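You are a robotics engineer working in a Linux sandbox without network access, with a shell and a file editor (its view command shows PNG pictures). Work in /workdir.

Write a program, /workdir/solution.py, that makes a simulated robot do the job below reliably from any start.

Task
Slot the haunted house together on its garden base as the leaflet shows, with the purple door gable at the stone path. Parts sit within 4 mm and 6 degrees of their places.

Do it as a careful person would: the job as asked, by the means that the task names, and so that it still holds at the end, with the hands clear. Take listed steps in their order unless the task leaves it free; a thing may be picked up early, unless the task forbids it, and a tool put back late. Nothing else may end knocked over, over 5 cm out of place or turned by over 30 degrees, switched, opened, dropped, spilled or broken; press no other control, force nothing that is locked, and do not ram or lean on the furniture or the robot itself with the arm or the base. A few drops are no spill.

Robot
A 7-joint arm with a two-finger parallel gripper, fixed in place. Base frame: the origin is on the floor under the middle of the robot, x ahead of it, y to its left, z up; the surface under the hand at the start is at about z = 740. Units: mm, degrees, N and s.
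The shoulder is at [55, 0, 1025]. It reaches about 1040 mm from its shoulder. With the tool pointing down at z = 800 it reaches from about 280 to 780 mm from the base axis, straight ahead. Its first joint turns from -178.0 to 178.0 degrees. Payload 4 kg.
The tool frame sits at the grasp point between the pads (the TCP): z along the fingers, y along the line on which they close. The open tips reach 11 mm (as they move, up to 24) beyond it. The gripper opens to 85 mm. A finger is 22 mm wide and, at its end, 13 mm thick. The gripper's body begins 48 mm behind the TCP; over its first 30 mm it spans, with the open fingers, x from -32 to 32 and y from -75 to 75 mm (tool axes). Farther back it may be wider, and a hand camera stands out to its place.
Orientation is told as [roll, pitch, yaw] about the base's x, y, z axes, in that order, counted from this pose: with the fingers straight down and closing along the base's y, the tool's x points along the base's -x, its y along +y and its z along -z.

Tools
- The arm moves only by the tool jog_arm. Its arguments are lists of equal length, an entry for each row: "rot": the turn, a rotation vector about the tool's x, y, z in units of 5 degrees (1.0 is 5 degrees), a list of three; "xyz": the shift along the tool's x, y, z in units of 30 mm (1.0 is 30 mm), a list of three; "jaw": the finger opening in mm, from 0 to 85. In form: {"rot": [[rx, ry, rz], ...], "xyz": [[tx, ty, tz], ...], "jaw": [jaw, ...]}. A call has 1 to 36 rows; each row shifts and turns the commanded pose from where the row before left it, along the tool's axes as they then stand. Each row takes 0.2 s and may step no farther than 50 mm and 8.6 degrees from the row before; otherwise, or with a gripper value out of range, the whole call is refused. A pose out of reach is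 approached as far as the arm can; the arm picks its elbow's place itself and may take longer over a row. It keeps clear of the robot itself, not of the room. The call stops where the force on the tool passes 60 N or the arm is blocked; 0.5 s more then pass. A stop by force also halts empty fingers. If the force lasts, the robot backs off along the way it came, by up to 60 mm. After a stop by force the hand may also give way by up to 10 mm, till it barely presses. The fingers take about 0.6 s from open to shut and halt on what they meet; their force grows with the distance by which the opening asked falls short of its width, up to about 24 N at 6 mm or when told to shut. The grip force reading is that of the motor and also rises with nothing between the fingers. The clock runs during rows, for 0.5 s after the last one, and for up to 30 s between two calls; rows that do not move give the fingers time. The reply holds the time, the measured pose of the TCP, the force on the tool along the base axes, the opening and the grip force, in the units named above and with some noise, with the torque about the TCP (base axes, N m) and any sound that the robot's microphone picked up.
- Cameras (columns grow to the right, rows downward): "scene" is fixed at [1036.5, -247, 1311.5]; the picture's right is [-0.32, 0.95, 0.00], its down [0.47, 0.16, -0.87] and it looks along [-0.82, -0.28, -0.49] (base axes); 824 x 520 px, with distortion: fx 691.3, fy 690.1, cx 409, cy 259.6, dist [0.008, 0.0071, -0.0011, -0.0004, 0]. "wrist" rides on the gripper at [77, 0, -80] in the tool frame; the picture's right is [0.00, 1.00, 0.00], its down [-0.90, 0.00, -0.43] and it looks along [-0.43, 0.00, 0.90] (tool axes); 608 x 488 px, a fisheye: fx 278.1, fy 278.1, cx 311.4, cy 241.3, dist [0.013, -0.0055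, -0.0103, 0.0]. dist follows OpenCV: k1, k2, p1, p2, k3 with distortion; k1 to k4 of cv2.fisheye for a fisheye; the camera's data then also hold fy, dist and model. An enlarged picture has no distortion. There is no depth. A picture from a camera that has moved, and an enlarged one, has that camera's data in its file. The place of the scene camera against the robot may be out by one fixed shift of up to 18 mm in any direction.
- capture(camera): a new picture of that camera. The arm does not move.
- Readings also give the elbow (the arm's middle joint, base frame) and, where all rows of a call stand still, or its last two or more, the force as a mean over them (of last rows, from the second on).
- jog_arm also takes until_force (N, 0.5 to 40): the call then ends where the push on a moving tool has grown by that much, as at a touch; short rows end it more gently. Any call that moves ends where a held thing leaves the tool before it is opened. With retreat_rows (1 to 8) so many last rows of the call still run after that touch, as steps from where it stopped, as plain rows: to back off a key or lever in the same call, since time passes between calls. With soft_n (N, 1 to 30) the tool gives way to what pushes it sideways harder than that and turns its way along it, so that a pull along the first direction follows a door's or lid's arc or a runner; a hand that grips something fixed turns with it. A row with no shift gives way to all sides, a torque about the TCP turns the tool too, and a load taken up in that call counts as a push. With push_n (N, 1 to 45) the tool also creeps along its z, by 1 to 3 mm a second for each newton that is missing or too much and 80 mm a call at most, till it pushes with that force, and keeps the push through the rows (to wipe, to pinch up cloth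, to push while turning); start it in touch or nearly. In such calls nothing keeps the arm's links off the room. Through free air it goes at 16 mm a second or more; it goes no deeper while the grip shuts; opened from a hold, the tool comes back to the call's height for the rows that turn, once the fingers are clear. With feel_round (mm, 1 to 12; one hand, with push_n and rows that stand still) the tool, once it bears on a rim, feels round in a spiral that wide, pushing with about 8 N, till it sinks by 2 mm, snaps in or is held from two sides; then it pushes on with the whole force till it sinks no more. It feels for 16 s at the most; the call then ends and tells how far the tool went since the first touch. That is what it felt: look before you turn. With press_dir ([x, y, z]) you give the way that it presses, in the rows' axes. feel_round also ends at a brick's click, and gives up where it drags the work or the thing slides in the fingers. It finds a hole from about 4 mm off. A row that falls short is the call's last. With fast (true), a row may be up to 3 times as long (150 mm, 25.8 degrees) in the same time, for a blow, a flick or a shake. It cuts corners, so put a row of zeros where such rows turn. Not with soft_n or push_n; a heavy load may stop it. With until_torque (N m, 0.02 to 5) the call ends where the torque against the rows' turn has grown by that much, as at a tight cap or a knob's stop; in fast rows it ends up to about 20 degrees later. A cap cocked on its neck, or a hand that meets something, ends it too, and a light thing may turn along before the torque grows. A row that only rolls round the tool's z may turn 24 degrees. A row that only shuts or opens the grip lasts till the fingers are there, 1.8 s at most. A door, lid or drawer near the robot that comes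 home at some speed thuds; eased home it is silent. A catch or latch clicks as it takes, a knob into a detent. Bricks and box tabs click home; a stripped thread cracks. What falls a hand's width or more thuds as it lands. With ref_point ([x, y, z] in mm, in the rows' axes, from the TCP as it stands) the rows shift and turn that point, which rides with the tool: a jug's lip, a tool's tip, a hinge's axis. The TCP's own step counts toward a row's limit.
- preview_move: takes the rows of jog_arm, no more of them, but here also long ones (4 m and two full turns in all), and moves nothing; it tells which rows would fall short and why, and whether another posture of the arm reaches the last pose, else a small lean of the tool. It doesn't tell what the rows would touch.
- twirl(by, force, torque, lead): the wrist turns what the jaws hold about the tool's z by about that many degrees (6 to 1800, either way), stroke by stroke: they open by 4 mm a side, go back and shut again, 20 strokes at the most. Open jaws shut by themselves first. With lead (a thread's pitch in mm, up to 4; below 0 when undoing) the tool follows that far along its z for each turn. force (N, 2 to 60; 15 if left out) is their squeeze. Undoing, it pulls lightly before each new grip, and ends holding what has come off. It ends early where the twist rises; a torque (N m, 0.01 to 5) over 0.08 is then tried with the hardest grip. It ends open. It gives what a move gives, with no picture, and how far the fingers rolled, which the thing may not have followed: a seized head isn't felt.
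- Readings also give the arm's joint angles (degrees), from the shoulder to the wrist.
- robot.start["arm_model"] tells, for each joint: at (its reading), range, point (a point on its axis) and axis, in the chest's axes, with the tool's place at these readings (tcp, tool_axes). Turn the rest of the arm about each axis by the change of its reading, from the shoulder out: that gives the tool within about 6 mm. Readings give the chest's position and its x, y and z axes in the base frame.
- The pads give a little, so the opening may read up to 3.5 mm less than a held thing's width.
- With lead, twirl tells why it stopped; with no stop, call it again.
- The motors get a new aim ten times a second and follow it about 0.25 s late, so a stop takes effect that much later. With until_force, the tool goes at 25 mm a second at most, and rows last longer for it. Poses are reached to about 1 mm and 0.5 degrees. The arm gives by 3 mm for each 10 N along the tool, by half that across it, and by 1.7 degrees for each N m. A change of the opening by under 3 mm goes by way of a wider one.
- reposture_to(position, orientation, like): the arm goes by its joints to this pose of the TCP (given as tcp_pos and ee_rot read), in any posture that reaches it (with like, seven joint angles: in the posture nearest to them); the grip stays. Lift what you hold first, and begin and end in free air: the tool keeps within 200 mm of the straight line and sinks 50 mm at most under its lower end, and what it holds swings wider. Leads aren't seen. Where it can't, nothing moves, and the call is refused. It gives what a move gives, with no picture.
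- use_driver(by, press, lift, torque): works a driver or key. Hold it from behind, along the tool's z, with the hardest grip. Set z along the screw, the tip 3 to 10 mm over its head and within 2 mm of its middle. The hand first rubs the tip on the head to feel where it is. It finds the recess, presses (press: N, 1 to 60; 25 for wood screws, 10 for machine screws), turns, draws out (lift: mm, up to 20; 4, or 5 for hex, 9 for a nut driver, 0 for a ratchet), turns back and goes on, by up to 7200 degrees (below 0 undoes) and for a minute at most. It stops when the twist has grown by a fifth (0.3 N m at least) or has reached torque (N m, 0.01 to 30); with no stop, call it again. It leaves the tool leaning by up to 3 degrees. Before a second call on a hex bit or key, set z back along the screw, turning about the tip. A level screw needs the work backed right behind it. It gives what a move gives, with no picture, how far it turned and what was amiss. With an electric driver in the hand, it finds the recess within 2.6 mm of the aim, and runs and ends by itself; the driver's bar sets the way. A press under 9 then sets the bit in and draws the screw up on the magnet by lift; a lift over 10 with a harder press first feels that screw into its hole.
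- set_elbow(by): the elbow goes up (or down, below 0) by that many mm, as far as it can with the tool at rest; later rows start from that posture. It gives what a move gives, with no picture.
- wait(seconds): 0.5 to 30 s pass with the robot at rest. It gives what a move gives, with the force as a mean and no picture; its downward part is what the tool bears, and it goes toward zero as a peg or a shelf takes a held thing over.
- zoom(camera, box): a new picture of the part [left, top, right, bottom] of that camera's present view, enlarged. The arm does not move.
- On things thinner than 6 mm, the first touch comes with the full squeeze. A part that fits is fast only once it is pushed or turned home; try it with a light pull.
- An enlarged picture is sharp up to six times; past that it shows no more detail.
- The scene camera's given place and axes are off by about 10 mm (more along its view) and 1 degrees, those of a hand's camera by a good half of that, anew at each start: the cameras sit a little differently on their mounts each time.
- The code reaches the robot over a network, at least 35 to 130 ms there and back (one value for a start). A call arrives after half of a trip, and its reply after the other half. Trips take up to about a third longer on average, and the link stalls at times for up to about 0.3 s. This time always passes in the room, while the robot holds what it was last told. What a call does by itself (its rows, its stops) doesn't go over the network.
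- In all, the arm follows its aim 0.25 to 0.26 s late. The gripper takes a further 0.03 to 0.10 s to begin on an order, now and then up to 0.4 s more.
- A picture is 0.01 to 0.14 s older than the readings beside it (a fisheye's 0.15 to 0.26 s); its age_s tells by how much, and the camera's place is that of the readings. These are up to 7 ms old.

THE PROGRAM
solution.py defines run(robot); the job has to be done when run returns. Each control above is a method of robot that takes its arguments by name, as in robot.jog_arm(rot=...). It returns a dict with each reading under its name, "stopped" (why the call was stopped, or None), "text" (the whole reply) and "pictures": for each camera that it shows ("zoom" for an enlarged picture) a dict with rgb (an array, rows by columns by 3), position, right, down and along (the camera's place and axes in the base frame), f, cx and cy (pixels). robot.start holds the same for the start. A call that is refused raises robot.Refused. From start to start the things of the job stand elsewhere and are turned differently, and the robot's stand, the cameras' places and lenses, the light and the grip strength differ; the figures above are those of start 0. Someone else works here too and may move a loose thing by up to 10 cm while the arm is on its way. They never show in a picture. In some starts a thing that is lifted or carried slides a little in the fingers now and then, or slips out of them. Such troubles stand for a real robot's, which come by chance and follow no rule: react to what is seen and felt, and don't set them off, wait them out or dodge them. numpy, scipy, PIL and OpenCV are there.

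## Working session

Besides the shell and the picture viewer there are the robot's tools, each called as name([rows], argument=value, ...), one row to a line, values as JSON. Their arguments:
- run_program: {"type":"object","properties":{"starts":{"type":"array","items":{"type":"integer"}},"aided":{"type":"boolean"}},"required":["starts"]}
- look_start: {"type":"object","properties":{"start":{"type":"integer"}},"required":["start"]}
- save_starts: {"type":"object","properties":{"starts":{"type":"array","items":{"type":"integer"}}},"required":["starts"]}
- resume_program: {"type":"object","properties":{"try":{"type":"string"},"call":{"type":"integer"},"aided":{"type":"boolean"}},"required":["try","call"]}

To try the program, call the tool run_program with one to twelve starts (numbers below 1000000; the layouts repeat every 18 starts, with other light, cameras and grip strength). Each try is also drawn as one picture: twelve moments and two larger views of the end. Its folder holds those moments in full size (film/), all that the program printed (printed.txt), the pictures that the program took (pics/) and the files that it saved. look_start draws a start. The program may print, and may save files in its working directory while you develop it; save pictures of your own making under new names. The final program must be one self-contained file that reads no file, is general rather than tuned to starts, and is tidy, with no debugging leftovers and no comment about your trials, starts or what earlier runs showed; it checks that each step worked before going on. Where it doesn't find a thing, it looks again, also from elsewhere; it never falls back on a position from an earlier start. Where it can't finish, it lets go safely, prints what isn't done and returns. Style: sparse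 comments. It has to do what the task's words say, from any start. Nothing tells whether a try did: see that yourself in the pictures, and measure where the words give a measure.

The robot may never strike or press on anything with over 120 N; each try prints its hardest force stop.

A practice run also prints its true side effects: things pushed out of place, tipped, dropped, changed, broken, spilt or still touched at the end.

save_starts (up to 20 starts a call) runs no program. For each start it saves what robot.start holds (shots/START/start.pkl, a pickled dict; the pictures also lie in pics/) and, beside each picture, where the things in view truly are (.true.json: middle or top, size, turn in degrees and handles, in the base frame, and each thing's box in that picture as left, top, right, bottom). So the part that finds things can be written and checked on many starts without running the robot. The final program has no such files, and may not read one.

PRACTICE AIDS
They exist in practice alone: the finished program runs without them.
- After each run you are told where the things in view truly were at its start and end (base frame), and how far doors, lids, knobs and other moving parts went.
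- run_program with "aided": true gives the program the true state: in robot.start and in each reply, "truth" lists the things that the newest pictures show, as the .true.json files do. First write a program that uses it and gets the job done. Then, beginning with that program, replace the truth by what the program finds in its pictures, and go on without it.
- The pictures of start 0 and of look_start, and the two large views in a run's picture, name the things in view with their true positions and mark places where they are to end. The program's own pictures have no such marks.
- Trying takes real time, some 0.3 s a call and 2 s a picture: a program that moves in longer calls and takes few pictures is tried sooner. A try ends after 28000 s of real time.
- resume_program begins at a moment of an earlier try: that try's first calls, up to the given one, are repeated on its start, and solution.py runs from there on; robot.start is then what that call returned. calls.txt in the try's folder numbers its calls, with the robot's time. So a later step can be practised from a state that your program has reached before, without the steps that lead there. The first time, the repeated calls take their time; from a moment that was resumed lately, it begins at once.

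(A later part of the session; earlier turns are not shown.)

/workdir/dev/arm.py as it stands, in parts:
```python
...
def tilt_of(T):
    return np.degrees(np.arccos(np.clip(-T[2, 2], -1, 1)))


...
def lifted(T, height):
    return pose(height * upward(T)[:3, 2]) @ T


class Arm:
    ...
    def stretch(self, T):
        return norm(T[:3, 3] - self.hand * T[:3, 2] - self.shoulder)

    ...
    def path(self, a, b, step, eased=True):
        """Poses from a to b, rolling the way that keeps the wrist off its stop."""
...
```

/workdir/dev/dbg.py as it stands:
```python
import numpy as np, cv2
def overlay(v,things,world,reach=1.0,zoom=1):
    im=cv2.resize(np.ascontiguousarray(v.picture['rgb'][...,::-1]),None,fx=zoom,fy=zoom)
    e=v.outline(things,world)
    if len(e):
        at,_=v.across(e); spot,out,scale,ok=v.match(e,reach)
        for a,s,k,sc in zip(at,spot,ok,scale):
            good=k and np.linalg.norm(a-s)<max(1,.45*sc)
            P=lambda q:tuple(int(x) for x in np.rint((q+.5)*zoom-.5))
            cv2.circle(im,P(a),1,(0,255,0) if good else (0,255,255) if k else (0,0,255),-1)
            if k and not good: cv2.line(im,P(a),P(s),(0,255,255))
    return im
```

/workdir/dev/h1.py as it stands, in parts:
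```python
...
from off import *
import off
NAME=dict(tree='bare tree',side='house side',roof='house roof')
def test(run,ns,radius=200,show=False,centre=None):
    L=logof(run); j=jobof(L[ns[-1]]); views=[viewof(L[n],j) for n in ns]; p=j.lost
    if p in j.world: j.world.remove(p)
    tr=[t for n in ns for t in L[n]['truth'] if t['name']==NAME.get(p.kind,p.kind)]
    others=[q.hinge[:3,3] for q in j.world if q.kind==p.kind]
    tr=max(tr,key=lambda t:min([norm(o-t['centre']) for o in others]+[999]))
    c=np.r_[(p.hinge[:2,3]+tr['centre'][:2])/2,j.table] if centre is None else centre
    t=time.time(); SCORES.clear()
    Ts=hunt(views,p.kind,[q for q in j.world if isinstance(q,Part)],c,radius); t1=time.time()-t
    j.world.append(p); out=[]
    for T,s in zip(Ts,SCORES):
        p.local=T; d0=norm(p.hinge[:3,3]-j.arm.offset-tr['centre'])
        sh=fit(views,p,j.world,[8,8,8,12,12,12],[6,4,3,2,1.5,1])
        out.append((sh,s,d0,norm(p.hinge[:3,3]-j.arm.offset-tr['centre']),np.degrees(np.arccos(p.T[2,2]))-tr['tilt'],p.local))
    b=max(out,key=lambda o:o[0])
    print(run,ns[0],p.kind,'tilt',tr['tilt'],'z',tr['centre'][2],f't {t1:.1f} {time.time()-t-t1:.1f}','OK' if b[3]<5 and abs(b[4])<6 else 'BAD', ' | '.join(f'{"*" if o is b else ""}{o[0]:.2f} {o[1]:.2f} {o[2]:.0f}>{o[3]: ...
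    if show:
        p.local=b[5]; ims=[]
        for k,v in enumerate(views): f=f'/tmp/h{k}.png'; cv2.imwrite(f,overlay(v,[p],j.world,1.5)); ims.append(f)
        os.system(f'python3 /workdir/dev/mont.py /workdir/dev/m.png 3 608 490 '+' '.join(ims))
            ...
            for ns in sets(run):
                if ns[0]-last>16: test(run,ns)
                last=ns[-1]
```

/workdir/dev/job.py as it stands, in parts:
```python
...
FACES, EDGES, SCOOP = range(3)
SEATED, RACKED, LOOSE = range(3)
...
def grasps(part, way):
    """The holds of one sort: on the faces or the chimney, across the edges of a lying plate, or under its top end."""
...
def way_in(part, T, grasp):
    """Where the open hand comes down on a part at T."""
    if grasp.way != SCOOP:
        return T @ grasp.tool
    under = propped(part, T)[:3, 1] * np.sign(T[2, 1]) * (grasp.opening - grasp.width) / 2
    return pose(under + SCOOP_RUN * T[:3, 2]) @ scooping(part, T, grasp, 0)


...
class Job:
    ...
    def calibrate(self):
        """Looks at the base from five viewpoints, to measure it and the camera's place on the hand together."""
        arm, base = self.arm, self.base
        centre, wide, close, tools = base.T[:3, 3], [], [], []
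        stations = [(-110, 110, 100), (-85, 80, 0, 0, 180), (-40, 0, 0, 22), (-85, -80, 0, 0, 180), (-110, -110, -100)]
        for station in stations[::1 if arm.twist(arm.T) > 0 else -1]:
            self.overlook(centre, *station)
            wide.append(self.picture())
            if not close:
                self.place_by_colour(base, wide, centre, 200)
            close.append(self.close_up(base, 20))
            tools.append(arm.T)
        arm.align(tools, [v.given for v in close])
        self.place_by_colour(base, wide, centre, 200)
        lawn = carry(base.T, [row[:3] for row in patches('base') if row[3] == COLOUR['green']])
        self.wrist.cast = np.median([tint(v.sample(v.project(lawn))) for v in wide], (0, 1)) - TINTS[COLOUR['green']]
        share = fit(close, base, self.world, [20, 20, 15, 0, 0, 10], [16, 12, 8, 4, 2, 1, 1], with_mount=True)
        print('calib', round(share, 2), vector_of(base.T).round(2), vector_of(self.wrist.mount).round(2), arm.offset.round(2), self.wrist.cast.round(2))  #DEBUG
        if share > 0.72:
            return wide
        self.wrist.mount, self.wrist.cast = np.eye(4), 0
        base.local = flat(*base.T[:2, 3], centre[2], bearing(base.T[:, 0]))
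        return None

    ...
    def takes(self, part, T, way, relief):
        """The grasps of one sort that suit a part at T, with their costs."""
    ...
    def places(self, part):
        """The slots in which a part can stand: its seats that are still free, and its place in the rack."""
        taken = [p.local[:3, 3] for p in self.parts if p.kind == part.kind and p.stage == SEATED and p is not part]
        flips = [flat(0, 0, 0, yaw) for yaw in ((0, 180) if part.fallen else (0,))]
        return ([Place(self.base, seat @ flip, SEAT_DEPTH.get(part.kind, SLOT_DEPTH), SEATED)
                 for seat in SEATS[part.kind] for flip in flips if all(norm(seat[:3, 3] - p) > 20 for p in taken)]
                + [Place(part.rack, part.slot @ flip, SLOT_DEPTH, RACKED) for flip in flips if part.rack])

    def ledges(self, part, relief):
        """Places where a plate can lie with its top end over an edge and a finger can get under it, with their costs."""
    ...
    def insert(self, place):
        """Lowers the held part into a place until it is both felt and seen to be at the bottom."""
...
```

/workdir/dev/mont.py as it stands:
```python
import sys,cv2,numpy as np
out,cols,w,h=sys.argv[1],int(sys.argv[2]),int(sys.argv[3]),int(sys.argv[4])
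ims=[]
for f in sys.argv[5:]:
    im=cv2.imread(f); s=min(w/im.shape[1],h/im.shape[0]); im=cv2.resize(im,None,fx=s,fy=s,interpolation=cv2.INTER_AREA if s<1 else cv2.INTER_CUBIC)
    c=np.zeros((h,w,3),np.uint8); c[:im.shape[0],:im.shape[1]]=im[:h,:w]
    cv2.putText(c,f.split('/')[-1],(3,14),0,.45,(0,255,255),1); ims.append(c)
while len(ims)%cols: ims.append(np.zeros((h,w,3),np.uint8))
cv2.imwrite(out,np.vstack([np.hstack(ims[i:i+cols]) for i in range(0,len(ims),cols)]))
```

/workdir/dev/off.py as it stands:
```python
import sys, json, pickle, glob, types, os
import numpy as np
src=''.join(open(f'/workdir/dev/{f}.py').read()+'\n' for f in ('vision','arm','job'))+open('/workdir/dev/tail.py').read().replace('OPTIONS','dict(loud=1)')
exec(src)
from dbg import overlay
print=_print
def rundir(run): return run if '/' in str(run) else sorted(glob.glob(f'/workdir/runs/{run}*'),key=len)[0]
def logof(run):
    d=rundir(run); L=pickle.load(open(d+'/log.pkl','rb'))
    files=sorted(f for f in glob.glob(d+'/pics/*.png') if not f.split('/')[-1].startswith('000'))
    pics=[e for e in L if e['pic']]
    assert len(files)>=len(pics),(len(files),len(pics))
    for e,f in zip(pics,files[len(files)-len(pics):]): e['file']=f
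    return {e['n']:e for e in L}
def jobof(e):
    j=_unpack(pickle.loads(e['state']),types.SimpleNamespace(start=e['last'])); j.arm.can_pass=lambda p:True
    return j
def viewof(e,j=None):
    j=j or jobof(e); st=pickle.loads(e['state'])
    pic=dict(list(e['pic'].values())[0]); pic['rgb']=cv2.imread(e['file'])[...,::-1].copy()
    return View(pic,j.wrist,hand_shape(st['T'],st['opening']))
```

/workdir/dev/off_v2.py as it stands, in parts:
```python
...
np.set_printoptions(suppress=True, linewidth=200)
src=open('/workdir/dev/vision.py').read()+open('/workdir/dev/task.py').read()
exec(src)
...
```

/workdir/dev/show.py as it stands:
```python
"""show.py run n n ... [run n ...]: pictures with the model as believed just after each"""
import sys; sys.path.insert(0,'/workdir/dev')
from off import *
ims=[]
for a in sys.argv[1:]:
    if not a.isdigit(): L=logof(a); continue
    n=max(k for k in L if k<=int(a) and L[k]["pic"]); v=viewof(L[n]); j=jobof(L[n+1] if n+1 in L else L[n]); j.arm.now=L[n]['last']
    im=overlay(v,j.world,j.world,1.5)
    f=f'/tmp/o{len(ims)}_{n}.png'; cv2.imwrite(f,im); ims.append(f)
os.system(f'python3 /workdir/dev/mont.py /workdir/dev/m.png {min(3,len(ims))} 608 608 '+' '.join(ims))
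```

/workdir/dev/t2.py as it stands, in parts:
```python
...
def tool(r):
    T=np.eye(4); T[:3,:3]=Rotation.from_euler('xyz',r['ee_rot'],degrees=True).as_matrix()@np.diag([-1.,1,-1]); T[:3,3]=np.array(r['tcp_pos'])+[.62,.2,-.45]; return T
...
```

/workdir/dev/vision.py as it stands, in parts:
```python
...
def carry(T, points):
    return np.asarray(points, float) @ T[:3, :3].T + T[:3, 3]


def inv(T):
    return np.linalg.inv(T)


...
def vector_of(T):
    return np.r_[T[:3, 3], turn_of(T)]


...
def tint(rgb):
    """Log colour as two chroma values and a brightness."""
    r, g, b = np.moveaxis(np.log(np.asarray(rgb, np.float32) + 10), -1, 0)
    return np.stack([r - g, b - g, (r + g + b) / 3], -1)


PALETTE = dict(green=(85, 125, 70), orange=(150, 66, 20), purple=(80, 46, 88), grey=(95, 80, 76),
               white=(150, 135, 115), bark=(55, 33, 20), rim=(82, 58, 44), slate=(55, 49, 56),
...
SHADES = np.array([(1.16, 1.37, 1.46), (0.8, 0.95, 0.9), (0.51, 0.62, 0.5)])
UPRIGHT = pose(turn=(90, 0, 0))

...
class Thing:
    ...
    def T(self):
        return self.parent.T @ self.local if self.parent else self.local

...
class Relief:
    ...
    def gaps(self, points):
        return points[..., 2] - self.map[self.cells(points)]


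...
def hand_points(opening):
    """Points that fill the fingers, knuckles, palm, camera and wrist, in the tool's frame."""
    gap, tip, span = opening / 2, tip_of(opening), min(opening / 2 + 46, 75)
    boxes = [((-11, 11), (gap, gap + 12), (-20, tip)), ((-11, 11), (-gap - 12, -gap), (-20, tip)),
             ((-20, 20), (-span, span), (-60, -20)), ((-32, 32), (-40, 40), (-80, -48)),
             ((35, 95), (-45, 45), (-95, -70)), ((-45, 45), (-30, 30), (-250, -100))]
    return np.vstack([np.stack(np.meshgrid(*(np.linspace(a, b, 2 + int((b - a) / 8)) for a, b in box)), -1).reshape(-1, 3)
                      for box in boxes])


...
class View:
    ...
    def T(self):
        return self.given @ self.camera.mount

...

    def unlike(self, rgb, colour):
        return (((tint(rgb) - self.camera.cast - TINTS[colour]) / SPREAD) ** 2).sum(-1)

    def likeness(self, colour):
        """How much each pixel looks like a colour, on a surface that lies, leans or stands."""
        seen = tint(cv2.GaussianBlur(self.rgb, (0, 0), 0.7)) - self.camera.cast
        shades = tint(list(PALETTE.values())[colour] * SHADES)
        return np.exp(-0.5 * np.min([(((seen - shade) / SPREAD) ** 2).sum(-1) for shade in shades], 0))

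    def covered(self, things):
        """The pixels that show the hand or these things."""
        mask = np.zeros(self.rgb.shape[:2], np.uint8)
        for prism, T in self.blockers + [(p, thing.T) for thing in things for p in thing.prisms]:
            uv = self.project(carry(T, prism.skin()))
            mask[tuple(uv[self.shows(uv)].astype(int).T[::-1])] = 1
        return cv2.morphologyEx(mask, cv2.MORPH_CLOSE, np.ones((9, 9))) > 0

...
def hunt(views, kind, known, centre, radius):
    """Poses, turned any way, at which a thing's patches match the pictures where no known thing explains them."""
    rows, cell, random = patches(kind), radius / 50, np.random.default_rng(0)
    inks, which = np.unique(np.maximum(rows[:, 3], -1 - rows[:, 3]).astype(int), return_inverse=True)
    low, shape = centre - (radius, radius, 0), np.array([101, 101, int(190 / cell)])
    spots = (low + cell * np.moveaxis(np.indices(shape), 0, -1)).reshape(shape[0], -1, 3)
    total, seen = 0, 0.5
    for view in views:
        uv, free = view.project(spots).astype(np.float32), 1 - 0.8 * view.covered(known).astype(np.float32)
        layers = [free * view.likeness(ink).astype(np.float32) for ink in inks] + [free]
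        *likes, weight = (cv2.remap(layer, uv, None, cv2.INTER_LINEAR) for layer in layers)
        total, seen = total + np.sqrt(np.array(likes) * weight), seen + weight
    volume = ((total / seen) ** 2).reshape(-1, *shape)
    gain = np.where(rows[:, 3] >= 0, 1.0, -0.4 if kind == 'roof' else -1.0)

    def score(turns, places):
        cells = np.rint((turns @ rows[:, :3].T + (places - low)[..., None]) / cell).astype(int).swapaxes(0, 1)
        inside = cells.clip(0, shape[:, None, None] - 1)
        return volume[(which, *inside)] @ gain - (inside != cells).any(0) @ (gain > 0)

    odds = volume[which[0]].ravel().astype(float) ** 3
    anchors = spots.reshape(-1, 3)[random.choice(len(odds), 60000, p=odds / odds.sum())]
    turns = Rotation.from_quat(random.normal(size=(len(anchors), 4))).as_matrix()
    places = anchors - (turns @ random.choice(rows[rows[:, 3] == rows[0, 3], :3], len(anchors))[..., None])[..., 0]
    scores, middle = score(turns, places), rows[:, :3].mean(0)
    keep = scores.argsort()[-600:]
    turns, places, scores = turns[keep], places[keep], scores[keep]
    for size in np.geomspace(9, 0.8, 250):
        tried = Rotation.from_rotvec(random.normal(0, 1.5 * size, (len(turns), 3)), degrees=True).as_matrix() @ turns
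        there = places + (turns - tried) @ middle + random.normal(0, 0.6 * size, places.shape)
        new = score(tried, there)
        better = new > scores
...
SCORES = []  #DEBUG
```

```bash
cd /workdir; head -32 runs/018_start13/dbg.txt | cut -c1-170; ls runs/018_start13/film
```

```text
[170 333s]     preview every row is in reach
[170 333s] plan door gable cost 71 stage 2>0 on base way 2 4 at [  0. 138.] tilt 50 0 stretch 681 649 twist 11 66
[176 352s]   at grip False [ 1.08  0.23  2.06 -0.3   0.18 -0.27] [-0.9, -0.2, -0.5]
[178 354s]   pinch 0.0 31.2 [-0.6, -0.7, 0.0]
[178 354s]      truth: est-true [-30.5 -51.9 255.5] tilt est/true 90.0 39 <<<<<
[180 358s] Setback: the grip missed the door gable
[190 372s] hunt door gable [0.12 0.17 0.08 0.06 0.13 0.07 0.09 0.14 0.09 0.09 0.   0.  ] [ 242.4 -609.5  815.1]
[198 397s] hunt door gable [0.87 0.87 0.18 0.27 0.16 0.29 0.17 0.13 0.08 0.08 0.32 0.32] [ 245.5 -627.5  810. ]
[206 422s] inspect door gable 0.87 [ 245.5 -627.   809.3] [[-0.39, -0.7, -0.6], [-0.1, -0.62, 0.78]]
[206 422s]      truth: est-true [ 0.5 -0.2 -0.4] tilt est/true 38.7 39 
[207 422s]     preview every row is in reach
[207 422s] plan door gable cost 241 stage 2>2 on base way 1 70.9 at [54. 35.] tilt 53 0 stretch 456 683 twist -113 58
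[212 441s]   at grip False [-0.58  0.99  2.89  0.23  0.11 -0.16] [0.7, -0.5, -0.4]
[213 442s]   grip 70.7 38.8 [0.6, 0.2, 1.2]
[214 442s]   hold 0.75 [0.75] [-1.22 -0.15  0.48 -0.37 -0.13  0.75]
[214 442s]      truth: est-true [-0.5  0.2 -0.6] tilt est/true 38.7 39 
[216 444s]   hold 0.71 [0.71] [ 0.28  0.32  0.37 -0.3  -0.06 -0.26]
[216 444s]      truth: est-true [-0.2  0.5 -0.5] tilt est/true 39.1 39 
[220 460s]   laid 90.29822313744683 [-0.25  0.76  5.43] 70.7
[230 475s] inspect door gable 0.89 [ 303.  -589.4  757.7] [[0.0, 0.0, -1.0], [0.13, 0.99, 0.0]]
[230 475s]      truth: est-true [-0.7 -0.3  0.1] tilt est/true 89.9 90 
[231 475s]     preview every row is in reach
[231 475s] plan door gable cost 68 stage 2>0 on base way 2 4 at [  0. 138.] tilt 50 0 stretch 400 649 twist 57 65
[236 493s]   at grip False [ 0.09  1.15  2.11 -0.1   0.02 -0.12] [-0.3, 0.6, 0.7]
[238 495s]   pinch 8.9 38.4 [-0.6, -0.2, 3.6]
[238 495s]      truth: est-true [0.2 3.7 8.3] tilt est/true 89.9 87 <<<<<
[240 498s]   grip 4.2 34.7 [0.2, -0.1, -0.6]
[241 498s]   hold 0.85 [0.77 0.79 0.85 0.79 0.61] [ 0.27  0.25 -2.28  0.67 -0.55 -0.14]
[241 498s]      truth: est-true [-1.5  0.2 -1.6] tilt est/true 50.8 51 
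[243 501s]   hold 0.88 [0.86 0.88 0.86 0.86] [-0.07 -0.1   2.05  0.02  0.5   0.1 ]
[243 501s]      truth: est-true [-0.3 -0.5  0.3] tilt est/true 50.8 51 
[245 506s]   relocate base 0.74 [ 0.22 -0.25  0.    0.    0.    0.01]
00_0s.png
01_35s.png
02_51s.png
03_83s.png
04_114s.png
05_143s.png
06_187s.png
07_222s.png
08_285s.png
09_359s.png
10_437s.png
11_533s.png
```

View /workdir/runs/018_start13/film.png

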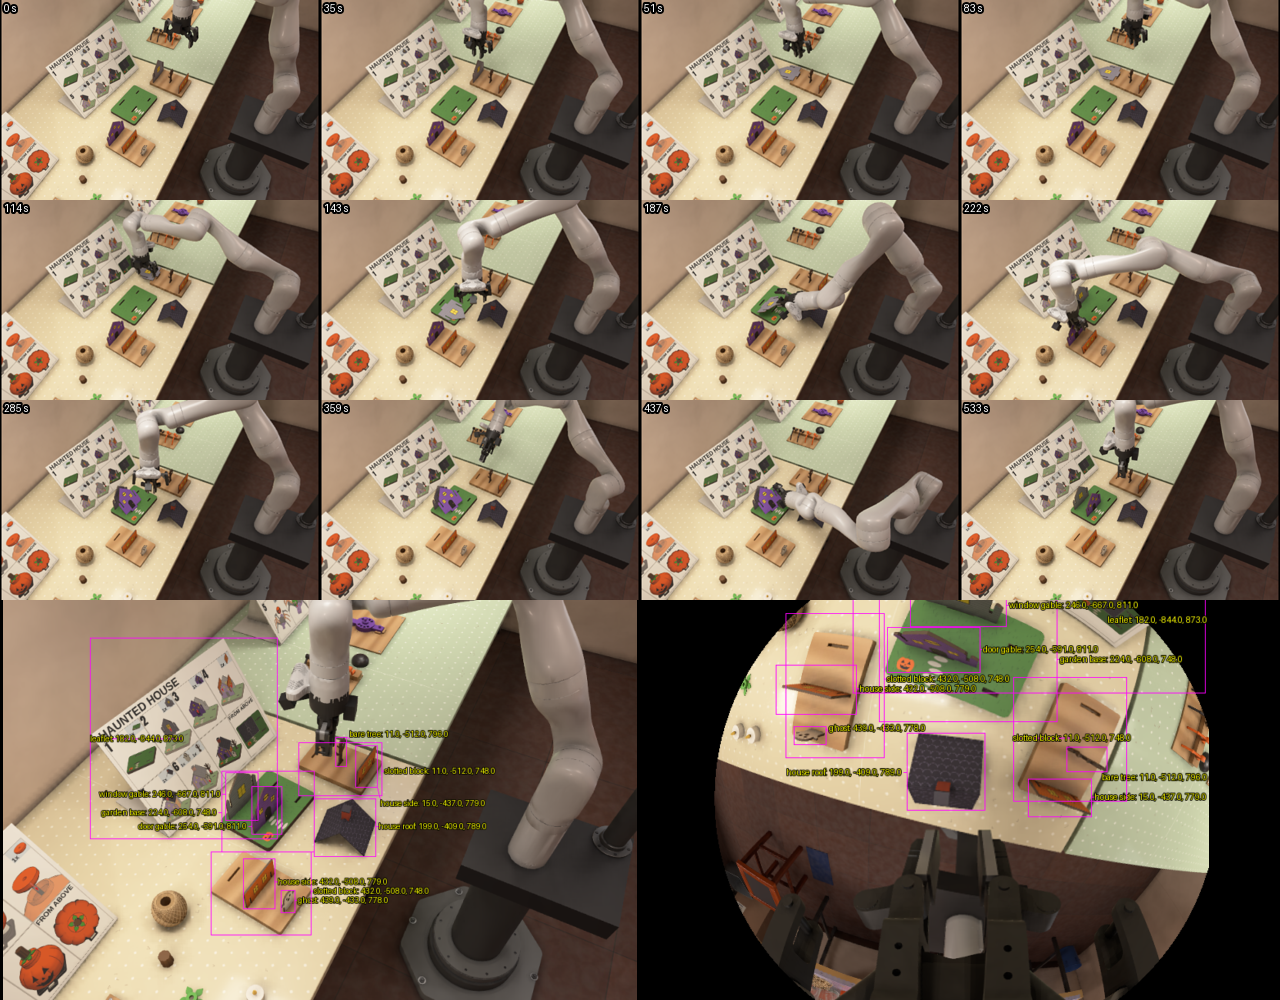

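```bash
cd /workdir; cat > dev/why.py <<'E'
"""why.py run n kind"""
import sys,time; sys.path.insert(0,'/workdir/dev')
from off import *
L=logof(sys.argv[1]); j=jobof(L[int(sys.argv[2])]); kind=sys.argv[3]
for p in j.parts:
    if p.kind!=kind or p.stage==SEATED: continue
    relief=j.relief(p); print(p.kind,p.stage,'in base',vector_of(inv(j.base.T)@p.hinge)[:3].round(), 'axes z', p.T[2,:3].round(2))
    gap=lambda T,o:min(relief.gaps(carry(lifted(T,h),hand_points(o))).min() for h in (2,25,50,80))
    for way in (FACES,EDGES,SCOOP):
        g=[(round(gap(way_in(p,p.T,g),g.opening)),round(tilt_of(way_in(p,p.T,g))),round(j.arm.stretch(way_in(p,p.T,g))),g.tool[::2,3].round().tolist()) for g in grasps(p,way) if tilt_of(way_in(p,p.T,g))<62]
        print(' way',way,len(list(j.takes(p,p.T,way,relief))),sorted(g,reverse=True)[:5])
    for pl in j.places(p):
        print(' place',vector_of(pl.local).round(),sorted([round(gap(pl.stand.T@pl.local@g.tool,g.opening),1) for g in grasps(p,FACES)])[-4:])
    if p.stage==LOOSE: print(' ledges',len(list(j.ledges(p,relief))))
E
python3 dev/why.py 017_start6 195 side; python3 dev/why.py 017_start1 174 side; python3 dev/why.py 017_start1 256 tree; python3 dev/why.py 017_start5 573 tree; python3 dev/show.py 017_start1 169 017_start1 251 017_start5 568
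```

```text
side 1 in base [ 199. -106.   23.] axes z [0. 0. 1.]
 way 0 34 [(33, 0, 564, [0.0, 66.0]), (33, 0, 564, [0.0, 66.0]), (32, 8, 574, [0.0, 66.0]), (32, 8, 574, [0.0, 66.0]), (32, 8, 557, [0.0, 66.0])]
 way 1 0 []
 way 2 0 [(55, 0, 569, [0.0, 86.0]), (55, 0, 569, [0.0, 86.0]), (51, 0, 568, [0.0, 81.0]), (51, 0, 568, [0.0, 81.0]), (45, 0, 567, [0.0, 75.0])]
 place [14. 18.  0.  0.  0. 90.] [np.float64(-8.3), np.float64(-8.3), np.float64(-3.8), np.float64(-3.8)]
 place [ 14.  18.   0.   0.   0. -90.] [np.float64(-8.3), np.float64(-8.3), np.float64(-3.8), np.float64(-3.8)]
 place [  0. -75. -12.   0.   0.   0.] [np.float64(32.1), np.float64(32.1), np.float64(32.8), np.float64(32.8)]
side 1 in base [ 52. 184.  23.] axes z [0. 0. 1.]
 way 0 32 [(33, 0, 500, [0.0, 66.0]), (33, 0, 500, [0.0, 66.0]), (32, 8, 524, [0.0, 66.0]), (32, 8, 524, [0.0, 66.0]), (32, 8, 478, [0.0, 66.0])]
 way 1 0 []
 way 2 0 [(55, 0, 505, [0.0, 86.0]), (55, 0, 505, [0.0, 86.0]), (51, 0, 504, [0.0, 81.0]), (51, 0, 504, [0.0, 81.0]), (45, 0, 503, [0.0, 75.0])]
 place [-70.  18.   0.   0.   0.  90.] [np.float64(-8.3), np.float64(-8.3), np.float64(13.4), np.float64(13.4)]
 place [-70.  18.   0.   0.   0. -90.] [np.float64(-8.3), np.float64(-8.3), np.float64(13.4), np.float64(13.4)]
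 place [14. 18.  0.  0.  0. 90.] [np.float64(-8.3), np.float64(-8.3), np.float64(6.9), np.float64(6.9)]
 place [ 14.  18.   0.   0.   0. -90.] [np.float64(-8.3), np.float64(-8.3), np.float64(6.9), np.float64(6.9)]
 place [  0. -75. -12.   0.   0.   0.] [np.float64(32.1), np.float64(32.1), np.float64(32.8), np.float64(32.8)]
side 2 in base [105. -31.   1.] axes z [ 0.   -0.91 -0.41]
 way 0 0 []
 way 1 0 [(-5, 24, 554, [52.0, 35.0]), (-5, 24, 554, [52.0, 35.0]), (-5, 24, 527, [22.0, 35.0]), (-5, 24, 527, [22.0, 35.0]), (-5, 24, 508, [0.0, 35.0])]
 way 2 0 [(-15, 50, 459, [0.0, 86.0]), (-15, 50, 459, [0.0, 86.0]), (-18, 50, 460, [0.0, 81.0]), (-18, 50, 460, [0.0, 81.0]), (-21, 50, 462, [0.0, 75.0])]
 place [-70.  18.   0.   0.   0.  90.] [np.float64(13.4), np.float64(13.4), np.float64(29.4), np.float64(29.4)]
 place [-70.  18.   0.  -0.  -0. -90.] [np.float64(13.4), np.float64(13.4), np.float64(29.4), np.float64(29.4)]
 place [-70.  18.   0.   0.   0. -90.] [np.float64(13.4), np.float64(13.4), np.float64(29.4), np.float64(29.4)]
 place [-70.  18.   0.   0.   0.  90.] [np.float64(13.4), np.float64(13.4), np.float64(29.4), np.float64(29.4)]
 place [14. 18.  0.  0.  0. 90.] [np.float64(7.6), np.float64(7.6), np.float64(22.9), np.float64(22.9)]
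 place [ 14.  18.   0.  -0.  -0. -90.] [np.float64(7.6), np.float64(7.6), np.float64(22.9), np.float64(22.9)]
 place [ 14.  18.   0.   0.   0. -90.] [np.float64(7.6), np.float64(7.6), np.float64(22.9), np.float64(22.9)]
 place [14. 18.  0.  0.  0. 90.] [np.float64(7.6), np.float64(7.6), np.float64(22.9), np.float64(22.9)]
 place [  0.   0. -12.   0.   0.   0.] [np.float64(47.3), np.float64(47.3), np.float64(48.0), np.float64(48.0)]
 place [  0.   0. -12.   0.   0. 180.] [np.float64(47.3), np.float64(47.3), np.float64(48.0), np.float64(48.0)]
 ledges 10
tree 2 in base [ 15. 188.  31.] axes z [-0.17 -0.78  0.61]
 way 0 0 [(-18, 51, 273, [-7.0, 98.0]), (-18, 51, 273, [-7.0, 98.0]), (-19, 51, 307, [-3.0, 99.0]), (-19, 51, 307, [-3.0, 99.0]), (-19, 51, 289, [-5.0, 98.0])]
 way 1 0 [(12, 39, 733, [0.0, 25.0]), (12, 39, 733, [0.0, 25.0]), (-12, 39, 758, [0.0, -13.0]), (-12, 39, 758, [0.0, -13.0])]
 way 2 0 [(-1, 50, 353, [0.0, 108.0]), (-1, 50, 353, [0.0, 108.0]), (-8, 50, 354, [0.0, 103.0]), (-8, 50, 354, [0.0, 103.0]), (-16, 50, 355, [0.0, 97.0])]
 place [68. 30.  0.  0.  0.  0.] [np.float64(60.7), np.float64(61.0), np.float64(61.2), np.float64(61.4)]
 place [ 68.  30.   0.   0.   0. 180.] [np.float64(60.7), np.float64(61.0), np.float64(61.2), np.float64(61.4)]
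 place [0. 0. 0. 0. 0. 0.] [np.float64(76.3), np.float64(76.3), np.float64(77.0), np.float64(77.0)]
 place [  0.   0.   0.   0.   0. 180.] [np.float64(76.3), np.float64(76.3), np.float64(77.0), np.float64(77.0)]
 ledges 27
tree 2 in base [ 64. -22.   2.] axes z [-0.01 -1.   -0.  ]
 way 0 0 []
 way 1 0 [(-48, 1, 626, [0.0, 25.0]), (-48, 1, 626, [0.0, 25.0]), (-49, 1, 663, [0.0, -13.0]), (-49, 1, 663, [0.0, -13.0])]
 way 2 0 [(-9, 50, 325, [0.0, 108.0]), (-9, 50, 325, [0.0, 108.0]), (-17, 50, 329, [0.0, 103.0]), (-17, 50, 329, [0.0, 103.0]), (-20, 50, 334, [0.0, 97.0])]
 place [68. 30.  0.  0.  0.  0.] [np.float64(75.5), np.float64(76.3), np.float64(76.3), np.float64(77.0)]
 place [ 68.  30.   0.   0.   0. 180.] [np.float64(75.5), np.float64(76.3), np.float64(76.3), np.float64(77.0)]
 place [0. 0. 0. 0. 0. 0.] [np.float64(76.3), np.float64(76.3), np.float64(77.0), np.float64(77.0)]
 place [  0.   0.   0.   0.   0. 180.] [np.float64(76.3), np.float64(76.3), np.float64(77.0), np.float64(77.0)]
 ledges 39
```

View /workdir/dev/m.png

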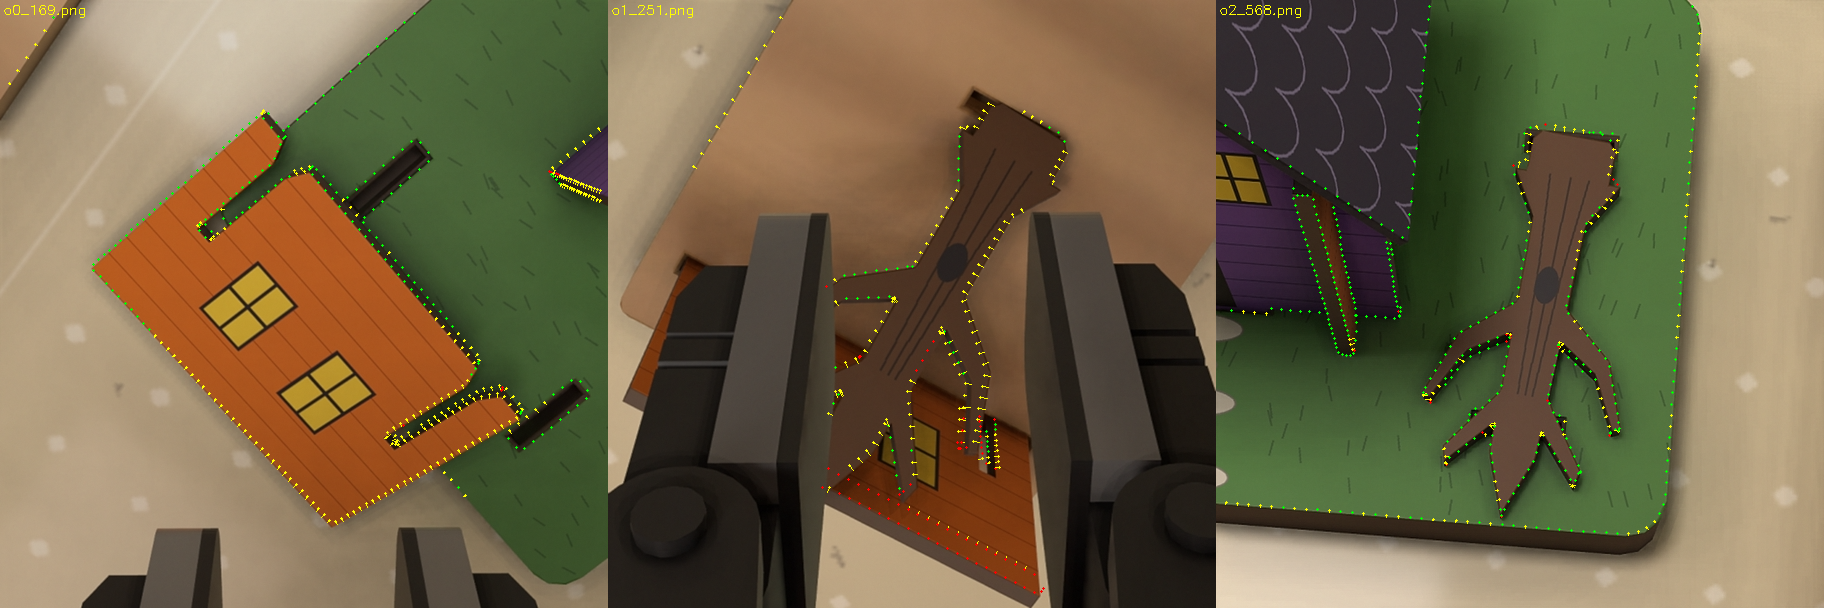

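```bash
cd /workdir; python3 - <<'E'
s=open('dev/vision.py').read()
a=s.index("PALETTE = dict("); b=s.index("UPRIGHT = ")
s=s[:a]+'''# Two values: as the colour looks on a plate that stands, and on one that lies.
PALETTE = dict(green=[(85, 125, 70)], wood=[(190, 135, 88)], pumpkin=[(225, 100, 45)], stone=[(200, 188, 170)],
               rim=[(82, 58, 44)], slate=[(52, 48, 52)], cap=[(72, 66, 70)], brick=[(115, 45, 30)],
               grey=[(54, 55, 46), (115, 115, 117)], purple=[(48, 33, 52), (100, 73, 131)],
               orange=[(88, 46, 14), (183, 107, 47)], white=[(110, 98, 76), (212, 212, 203)],
               bark=[(41, 28, 15), (86, 70, 55)], yellow=[(118, 103, 30), (187, 168, 58)],
               black=[(25, 22, 16), (43, 41, 40)])
COLOUR = {name: i for i, name in enumerate(PALETTE)}
TINTS = tint([(shades[0], shades[-1]) for shades in PALETTE.values()])
SPREAD = np.array([0.13, 0.18, 0.45], np.float32)
'''+s[b:]
a=s.index("    def unlike(self"); b=s.index("    def covered(self")
s=s[:a]+'''    def unlike(self, rgb, colour):
        dull, bright = np.moveaxis(TINTS[colour], -2, 0)
        off, span = (tint(rgb) - self.camera.cast - dull) / SPREAD, (bright - dull) / SPREAD
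        shade = ((off * span).sum(-1) / ((span ** 2).sum(-1) + 1e-6)).clip(0, 1)
        return ((off - shade[..., None] * span) ** 2).sum(-1)

'''+s[b:]
s=s.replace("layers = [free * view.likeness(ink).astype(np.float32) for ink in inks] + [free]",
"rgb = cv2.GaussianBlur(view.rgb, (0, 0), 0.7)\n        layers = [free * np.exp(-SHARP * view.unlike(rgb, ink)).astype(np.float32) for ink in inks] + [free]")
s=s.replace("((-32, 32), (-40, 40), (-80, -48))","((-29, 29), (-40, 40), (-80, -48))")
s=s.replace("""    turns = Rotation.from_quat(random.normal(size=(len(anchors), 4))).as_matrix()
""","""    angles = random.uniform(-180, 180, (len(anchors), 3))
    angles[::2, 1], angles[::4, 0] = random.choice([0, 90], len(anchors) // 2), 0
    turns = Rotation.from_euler('yxz', angles, degrees=True).as_matrix()
""")
s+="SHARP = 1.0  #DEBUG\n"
open('dev/vision.py','w').write(s)
s=open('dev/job.py').read()
s=s.replace("- TINTS[COLOUR['green']]","- TINTS[COLOUR['green'], 0]")
open('dev/job.py','w').write(s)
s=open('dev/h1.py').read()
s=s.replace("import off\n","import off\noff.SHARP=float(os.environ.get('SHARP',1))\n")
s=s.replace("""    print(run,ns[0]""","""    RES.append(b[3]<5 and abs(b[4])<6)
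    if not RES[-1] or show or b[0]<0.5: print(run,ns[0]""")
s=s.replace("def test(","RES=[]\ndef test(")
s=s.replace("""                if ns[0]-last>16: test(run,ns)
                last=ns[-1]
""","""                if ns[0]-last>16 and not (run=='017_start13' and 200<ns[0]<900): test(run,ns)
                last=ns[-1]
        print(sum(RES),len(RES))
""")
s=s.replace("for T,s in zip(Ts,SCORES):","for T,s in zip(Ts+[pl.stand.T@pl.local for pl in j.places(p)],SCORES+[0]*6):")
open('dev/h1.py','w').write(s)
E
R="017_start1 017_start3 017_start5 017_start6 017_start7 017_start8 017_start11 017_start13"
export OMP_NUM_THREADS=1 OPENBLAS_NUM_THREADS=1
(SHARP=0.5 python3 dev/h1.py $R > /tmp/a.txt 2>&1 &  SHARP=1.5 python3 dev/h1.py $R > /tmp/b.txt 2>&1; wait); cut -c1-200 /tmp/a.txt /tmp/b.txt
```

```text
/workdir/dev/h1.py:21: RuntimeWarning: invalid value encountered in arccos
  out.append((sh,s,d0,norm(p.hinge[:3,3]-j.arm.offset-tr['centre']),np.degrees(np.arccos(p.T[2,2]))-tr['tilt'],p.local))
017_start1 193 ghost tilt 80 z 777.0 t 3.8 5.1 BAD 0.29 0.24 290>289 | 0.24 0.24 282>284 | 0.20 0.24 269>271 | 0.24 0.23 283>283 | *0.31 0.23 270>267 | 0.30 0.22 292>291 | 0.21 0.22 266>268 | 0.30 0.2
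017_start1 241 tree tilt 53 z 788.0 t 2.7 6.6 BAD 0.20 0.28 47>42 | 0.35 0.27 36>36 | 0.38 0.27 101>99 | *0.49 0.27 85>77 | 0.26 0.27 24>25 | 0.26 0.26 17>21 | 0.18 0.26 46>48 | 0.13 0.26 61>63 | 0.10
017_start5 183 side tilt 54 z 844.0 t 2.5 4.9 BAD 0.54 0.26 6>4 | *0.65 0.23 5>1 | 0.51 0.23 12>6 | 0.23 0.23 32>35 | 0.23 0.22 39>40 | 0.27 0.21 20>21 | 0.26 0.21 25>21 | 0.32 0.20 16>14 | 0.13 0.00 
017_start6 212 ghost tilt 90 z 758.0 t 3.0 2.7 BAD 0.00 0.23 251>251 | 0.18 0.23 167>169 | 0.00 0.23 244>244 | 0.24 0.23 196>192 | 0.16 0.23 194>196 | 0.00 0.22 236>236 | *0.58 0.22 189>187 | 0.00 0.2
017_start7 235 ghost tilt 78 z 751.0 t 2.9 4.2 BAD 0.25 0.34 275>276 | 0.26 0.34 280>281 | 0.31 0.33 266>264 | 0.42 0.31 273>271 | 0.28 0.30 285>282 | *0.44 0.29 279>278 | 0.21 0.29 280>277 | 0.39 0.2
017_start8 379 ghost tilt 72 z 754.0 t 3.5 4.3 BAD 0.18 0.31 196>196 | 0.11 0.31 205>205 | 0.19 0.30 154>153 | 0.00 0.30 199>206 | *0.23 0.29 162>160 | 0.17 0.29 172>172 | 0.23 0.29 153>157 | 0.12 0.2
017_start13 129 door gable tilt 90 z 758.0 t 3.2 6.4 BAD 0.08 0.09 179>181 | 0.04 0.09 163>166 | 0.05 0.08 155>154 | 0.08 0.08 171>172 | 0.04 0.08 165>163 | 0.10 0.08 148>145 | 0.08 0.08 167>174 | *0.
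017_start13 184 door gable tilt 90 z 758.0 t 3.5 6.3 BAD 0.08 0.09 166>168 | *0.15 0.09 175>176 | 0.09 0.09 182>184 | 0.10 0.09 180>183 | 0.12 0.09 173>173 | 0.12 0.09 148>148 | 0.14 0.09 175>175 | 0.
017_start13 920 side tilt 90 z 758.0 t 3.5 6.6 BAD 0.10 0.10 173>173 | 0.08 0.09 170>172 | 0.10 0.09 168>171 | 0.12 0.09 171>171 | 0.11 0.09 173>176 | 0.05 0.09 166>164 | 0.09 0.09 169>168 | *0.20 0.0
017_start13 1040 roof tilt 8 z 796.0 t 4.0 6.5 BAD 0.12 0.15 250>251 | *0.16 0.15 320>319 | 0.04 0.15 199>199 | 0.12 0.15 287>290 | 0.10 0.15 254>253 | 0.07 0.15 297>297 | 0.12 0.15 249>249 | 0.07 0.1
017_start13 1101 ghost tilt 0 z 778.0 t 3.1 3.9 BAD 0.09 0.26 246>246 | 0.07 0.25 239>238 | 0.08 0.25 198>196 | 0.13 0.24 217>215 | 0.10 0.24 183>185 | 0.11 0.24 204>204 | 0.06 0.24 183>183 | 0.10 0.2
017_start13 1134 tree tilt 64 z 771.0 t 2.7 5.2 BAD 0.13 0.25 264>265 | *0.19 0.25 267>267 | 0.14 0.24 252>255 | 0.11 0.24 255>254 | 0.00 0.23 110>110 | 0.14 0.23 253>251 | 0.17 0.23 238>235 | 0.11 0.
017_start13 1161 tree tilt 64 z 771.0 t 2.7 5.3 BAD 0.06 0.20 169>168 | 0.02 0.19 172>174 | 0.09 0.19 184>185 | *0.10 0.18 191>193 | 0.09 0.18 183>184 | 0.09 0.18 173>171 | 0.08 0.18 172>172 | 0.04 0.
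017_start13 1188 tree tilt 64 z 771.0 t 2.6 6.1 BAD 0.14 0.24 271>276 | 0.10 0.22 130>126 | 0.15 0.21 134>134 | 0.16 0.21 129>126 | 0.10 0.21 282>279 | *0.17 0.20 143>141 | 0.09 0.20 262>262 | 0.08 0.
017_start13 1217 tree tilt 64 z 771.0 t 3.0 6.5 BAD 0.07 0.22 79>81 | 0.05 0.21 247>248 | 0.00 0.20 90>90 | 0.09 0.20 82>81 | 0.06 0.20 233>231 | 0.05 0.20 76>77 | *0.25 0.20 79>83 | 0.13 0.20 200>200
017_start13 1242 tree tilt 64 z 771.0 t 3.0 5.4 BAD 0.12 0.31 142>144 | 0.17 0.30 142>141 | 0.17 0.30 138>137 | 0.15 0.29 144>145 | 0.12 0.28 139>135 | 0.17 0.27 147>148 | 0.15 0.27 142>144 | *0.22 0.
33 49
/workdir/dev/h1.py:21: RuntimeWarning: invalid value encountered in arccos
  out.append((sh,s,d0,norm(p.hinge[:3,3]-j.arm.offset-tr['centre']),np.degrees(np.arccos(p.T[2,2]))-tr['tilt'],p.local))
017_start1 193 ghost tilt 80 z 777.0 t 3.8 1.8 BAD 0.00 0.21 303>303 | 0.00 0.20 270>270 | 0.00 0.19 276>276 | 0.00 0.18 251>251 | 0.00 0.18 281>281 | *0.44 0.18 262>256 | 0.00 0.17 287>287 | 0.33 0.1
017_start1 241 tree tilt 53 z 788.0 t 2.8 4.6 BAD 0.29 0.29 17>16 | 0.00 0.29 100>100 | *0.69 0.29 81>87 | 0.20 0.29 75>69 | 0.00 0.28 90>90 | 0.32 0.28 8>13 | 0.29 0.28 66>63 | 0.49 0.28 66>67 | 0.10
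017_start7 235 ghost tilt 78 z 751.0 t 2.7 3.6 BAD 0.28 0.33 281>282 | 0.26 0.32 214>216 | 0.31 0.30 283>286 | 0.23 0.29 221>221 | 0.30 0.28 278>278 | 0.26 0.28 266>266 | *0.41 0.27 277>278 | 0.32 0.2
017_start8 340 roof tilt 0 z 789.0 t 3.7 6.9 BAD *0.28 0.54 95>98 | 0.19 0.54 116>118 | 0.23 0.54 92>95 | 0.24 0.54 104>106 | 0.21 0.54 137>138 | 0.23 0.53 82>83 | 0.27 0.52 116>113 | 0.24 0.51 72>74 
017_start8 379 ghost tilt 72 z 754.0 t 3.3 4.8 BAD 0.22 0.27 195>196 | 0.24 0.25 185>185 | 0.17 0.25 195>196 | 0.16 0.24 197>197 | 0.24 0.24 171>174 | 0.22 0.24 171>172 | 0.16 0.24 197>199 | *0.31 0.2
017_start11 302 roof tilt 1 z 805.0 t 3.5 8.0 BAD 0.28 0.51 102>101 | 0.31 0.51 88>86 | 0.22 0.50 117>118 | 0.32 0.50 91>90 | 0.26 0.50 105>108 | *0.34 0.50 77>77 | 0.22 0.49 147>144 | 0.29 0.49 96>99
017_start13 129 door gable tilt 90 z 758.0 t 3.2 5.5 BAD 0.04 0.05 184>179 | 0.05 0.05 154>152 | 0.04 0.05 179>176 | 0.06 0.05 167>171 | 0.05 0.05 177>176 | 0.07 0.05 191>192 | 0.04 0.05 191>186 | 0.0
017_start13 184 door gable tilt 90 z 758.0 t 4.0 6.9 BAD 0.16 0.08 151>150 | 0.13 0.08 150>149 | 0.10 0.07 127>128 | 0.09 0.07 154>150 | 0.11 0.07 153>153 | 0.14 0.07 141>144 | *0.17 0.07 158>154 | 0.
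017_start13 920 side tilt 90 z 758.0 t 3.4 7.3 BAD 0.08 0.06 169>169 | 0.03 0.06 156>155 | 0.09 0.06 150>152 | 0.02 0.05 167>168 | *0.15 0.05 172>159 | 0.04 0.05 151>152 | 0.07 0.05 156>157 | 0.05 0.0
017_start13 1040 roof tilt 8 z 796.0 t 3.6 5.9 BAD 0.00 0.05 171>172 | 0.05 0.05 189>190 | 0.15 0.05 195>198 | *0.23 0.05 192>190 | 0.12 0.05 189>191 | 0.07 0.05 191>189 | 0.18 0.05 190>191 | 0.18 0.0
017_start13 1101 ghost tilt 0 z 778.0 t 3.7 5.6 BAD 0.11 0.18 247>247 | 0.17 0.18 206>205 | 0.10 0.17 204>205 | 0.10 0.17 204>203 | 0.09 0.17 237>233 | 0.09 0.17 245>246 | 0.14 0.17 209>206 | 0.12 0.1
017_start13 1134 tree tilt 64 z 771.0 t 2.7 4.3 BAD 0.14 0.21 260>259 | 0.16 0.21 255>253 | 0.00 0.21 109>101 | *0.24 0.20 104>102 | 0.19 0.19 252>252 | 0.12 0.19 245>247 | 0.00 0.18 107>107 | 0.00 0.
017_start13 1161 tree tilt 64 z 771.0 t 2.6 3.5 BAD 0.14 0.15 274>275 | 0.16 0.15 274>275 | 0.15 0.15 272>272 | *0.20 0.14 275>277 | 0.17 0.14 274>275 | 0.14 0.14 274>276 | 0.18 0.13 278>278 | 0.13 0.
017_start13 1188 tree tilt 64 z 771.0 t 2.6 5.9 BAD 0.18 0.23 273>272 | 0.15 0.21 266>269 | *0.18 0.20 263>265 | 0.14 0.20 253>250 | 0.15 0.17 240>236 | 0.18 0.16 254>250 | 0.17 0.15 256>259 | 0.13 0.
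017_start13 1217 tree tilt 64 z 771.0 t 2.9 7.5 BAD 0.07 0.12 235>237 | 0.12 0.11 127>123 | 0.23 0.11 95>95 | 0.14 0.11 74>73 | 0.18 0.11 88>83 | 0.18 0.11 88>87 | 0.15 0.11 69>66 | *0.25 0.10 98>102 
017_start13 1242 tree tilt 64 z 771.0 t 2.8 5.0 BAD 0.08 0.26 141>143 | 0.14 0.26 139>137 | 0.15 0.25 141>141 | *0.24 0.25 140>143 | 0.18 0.25 143>142 | 0.15 0.24 143>142 | 0.22 0.23 146>149 | 0.09 0.
33 49
```

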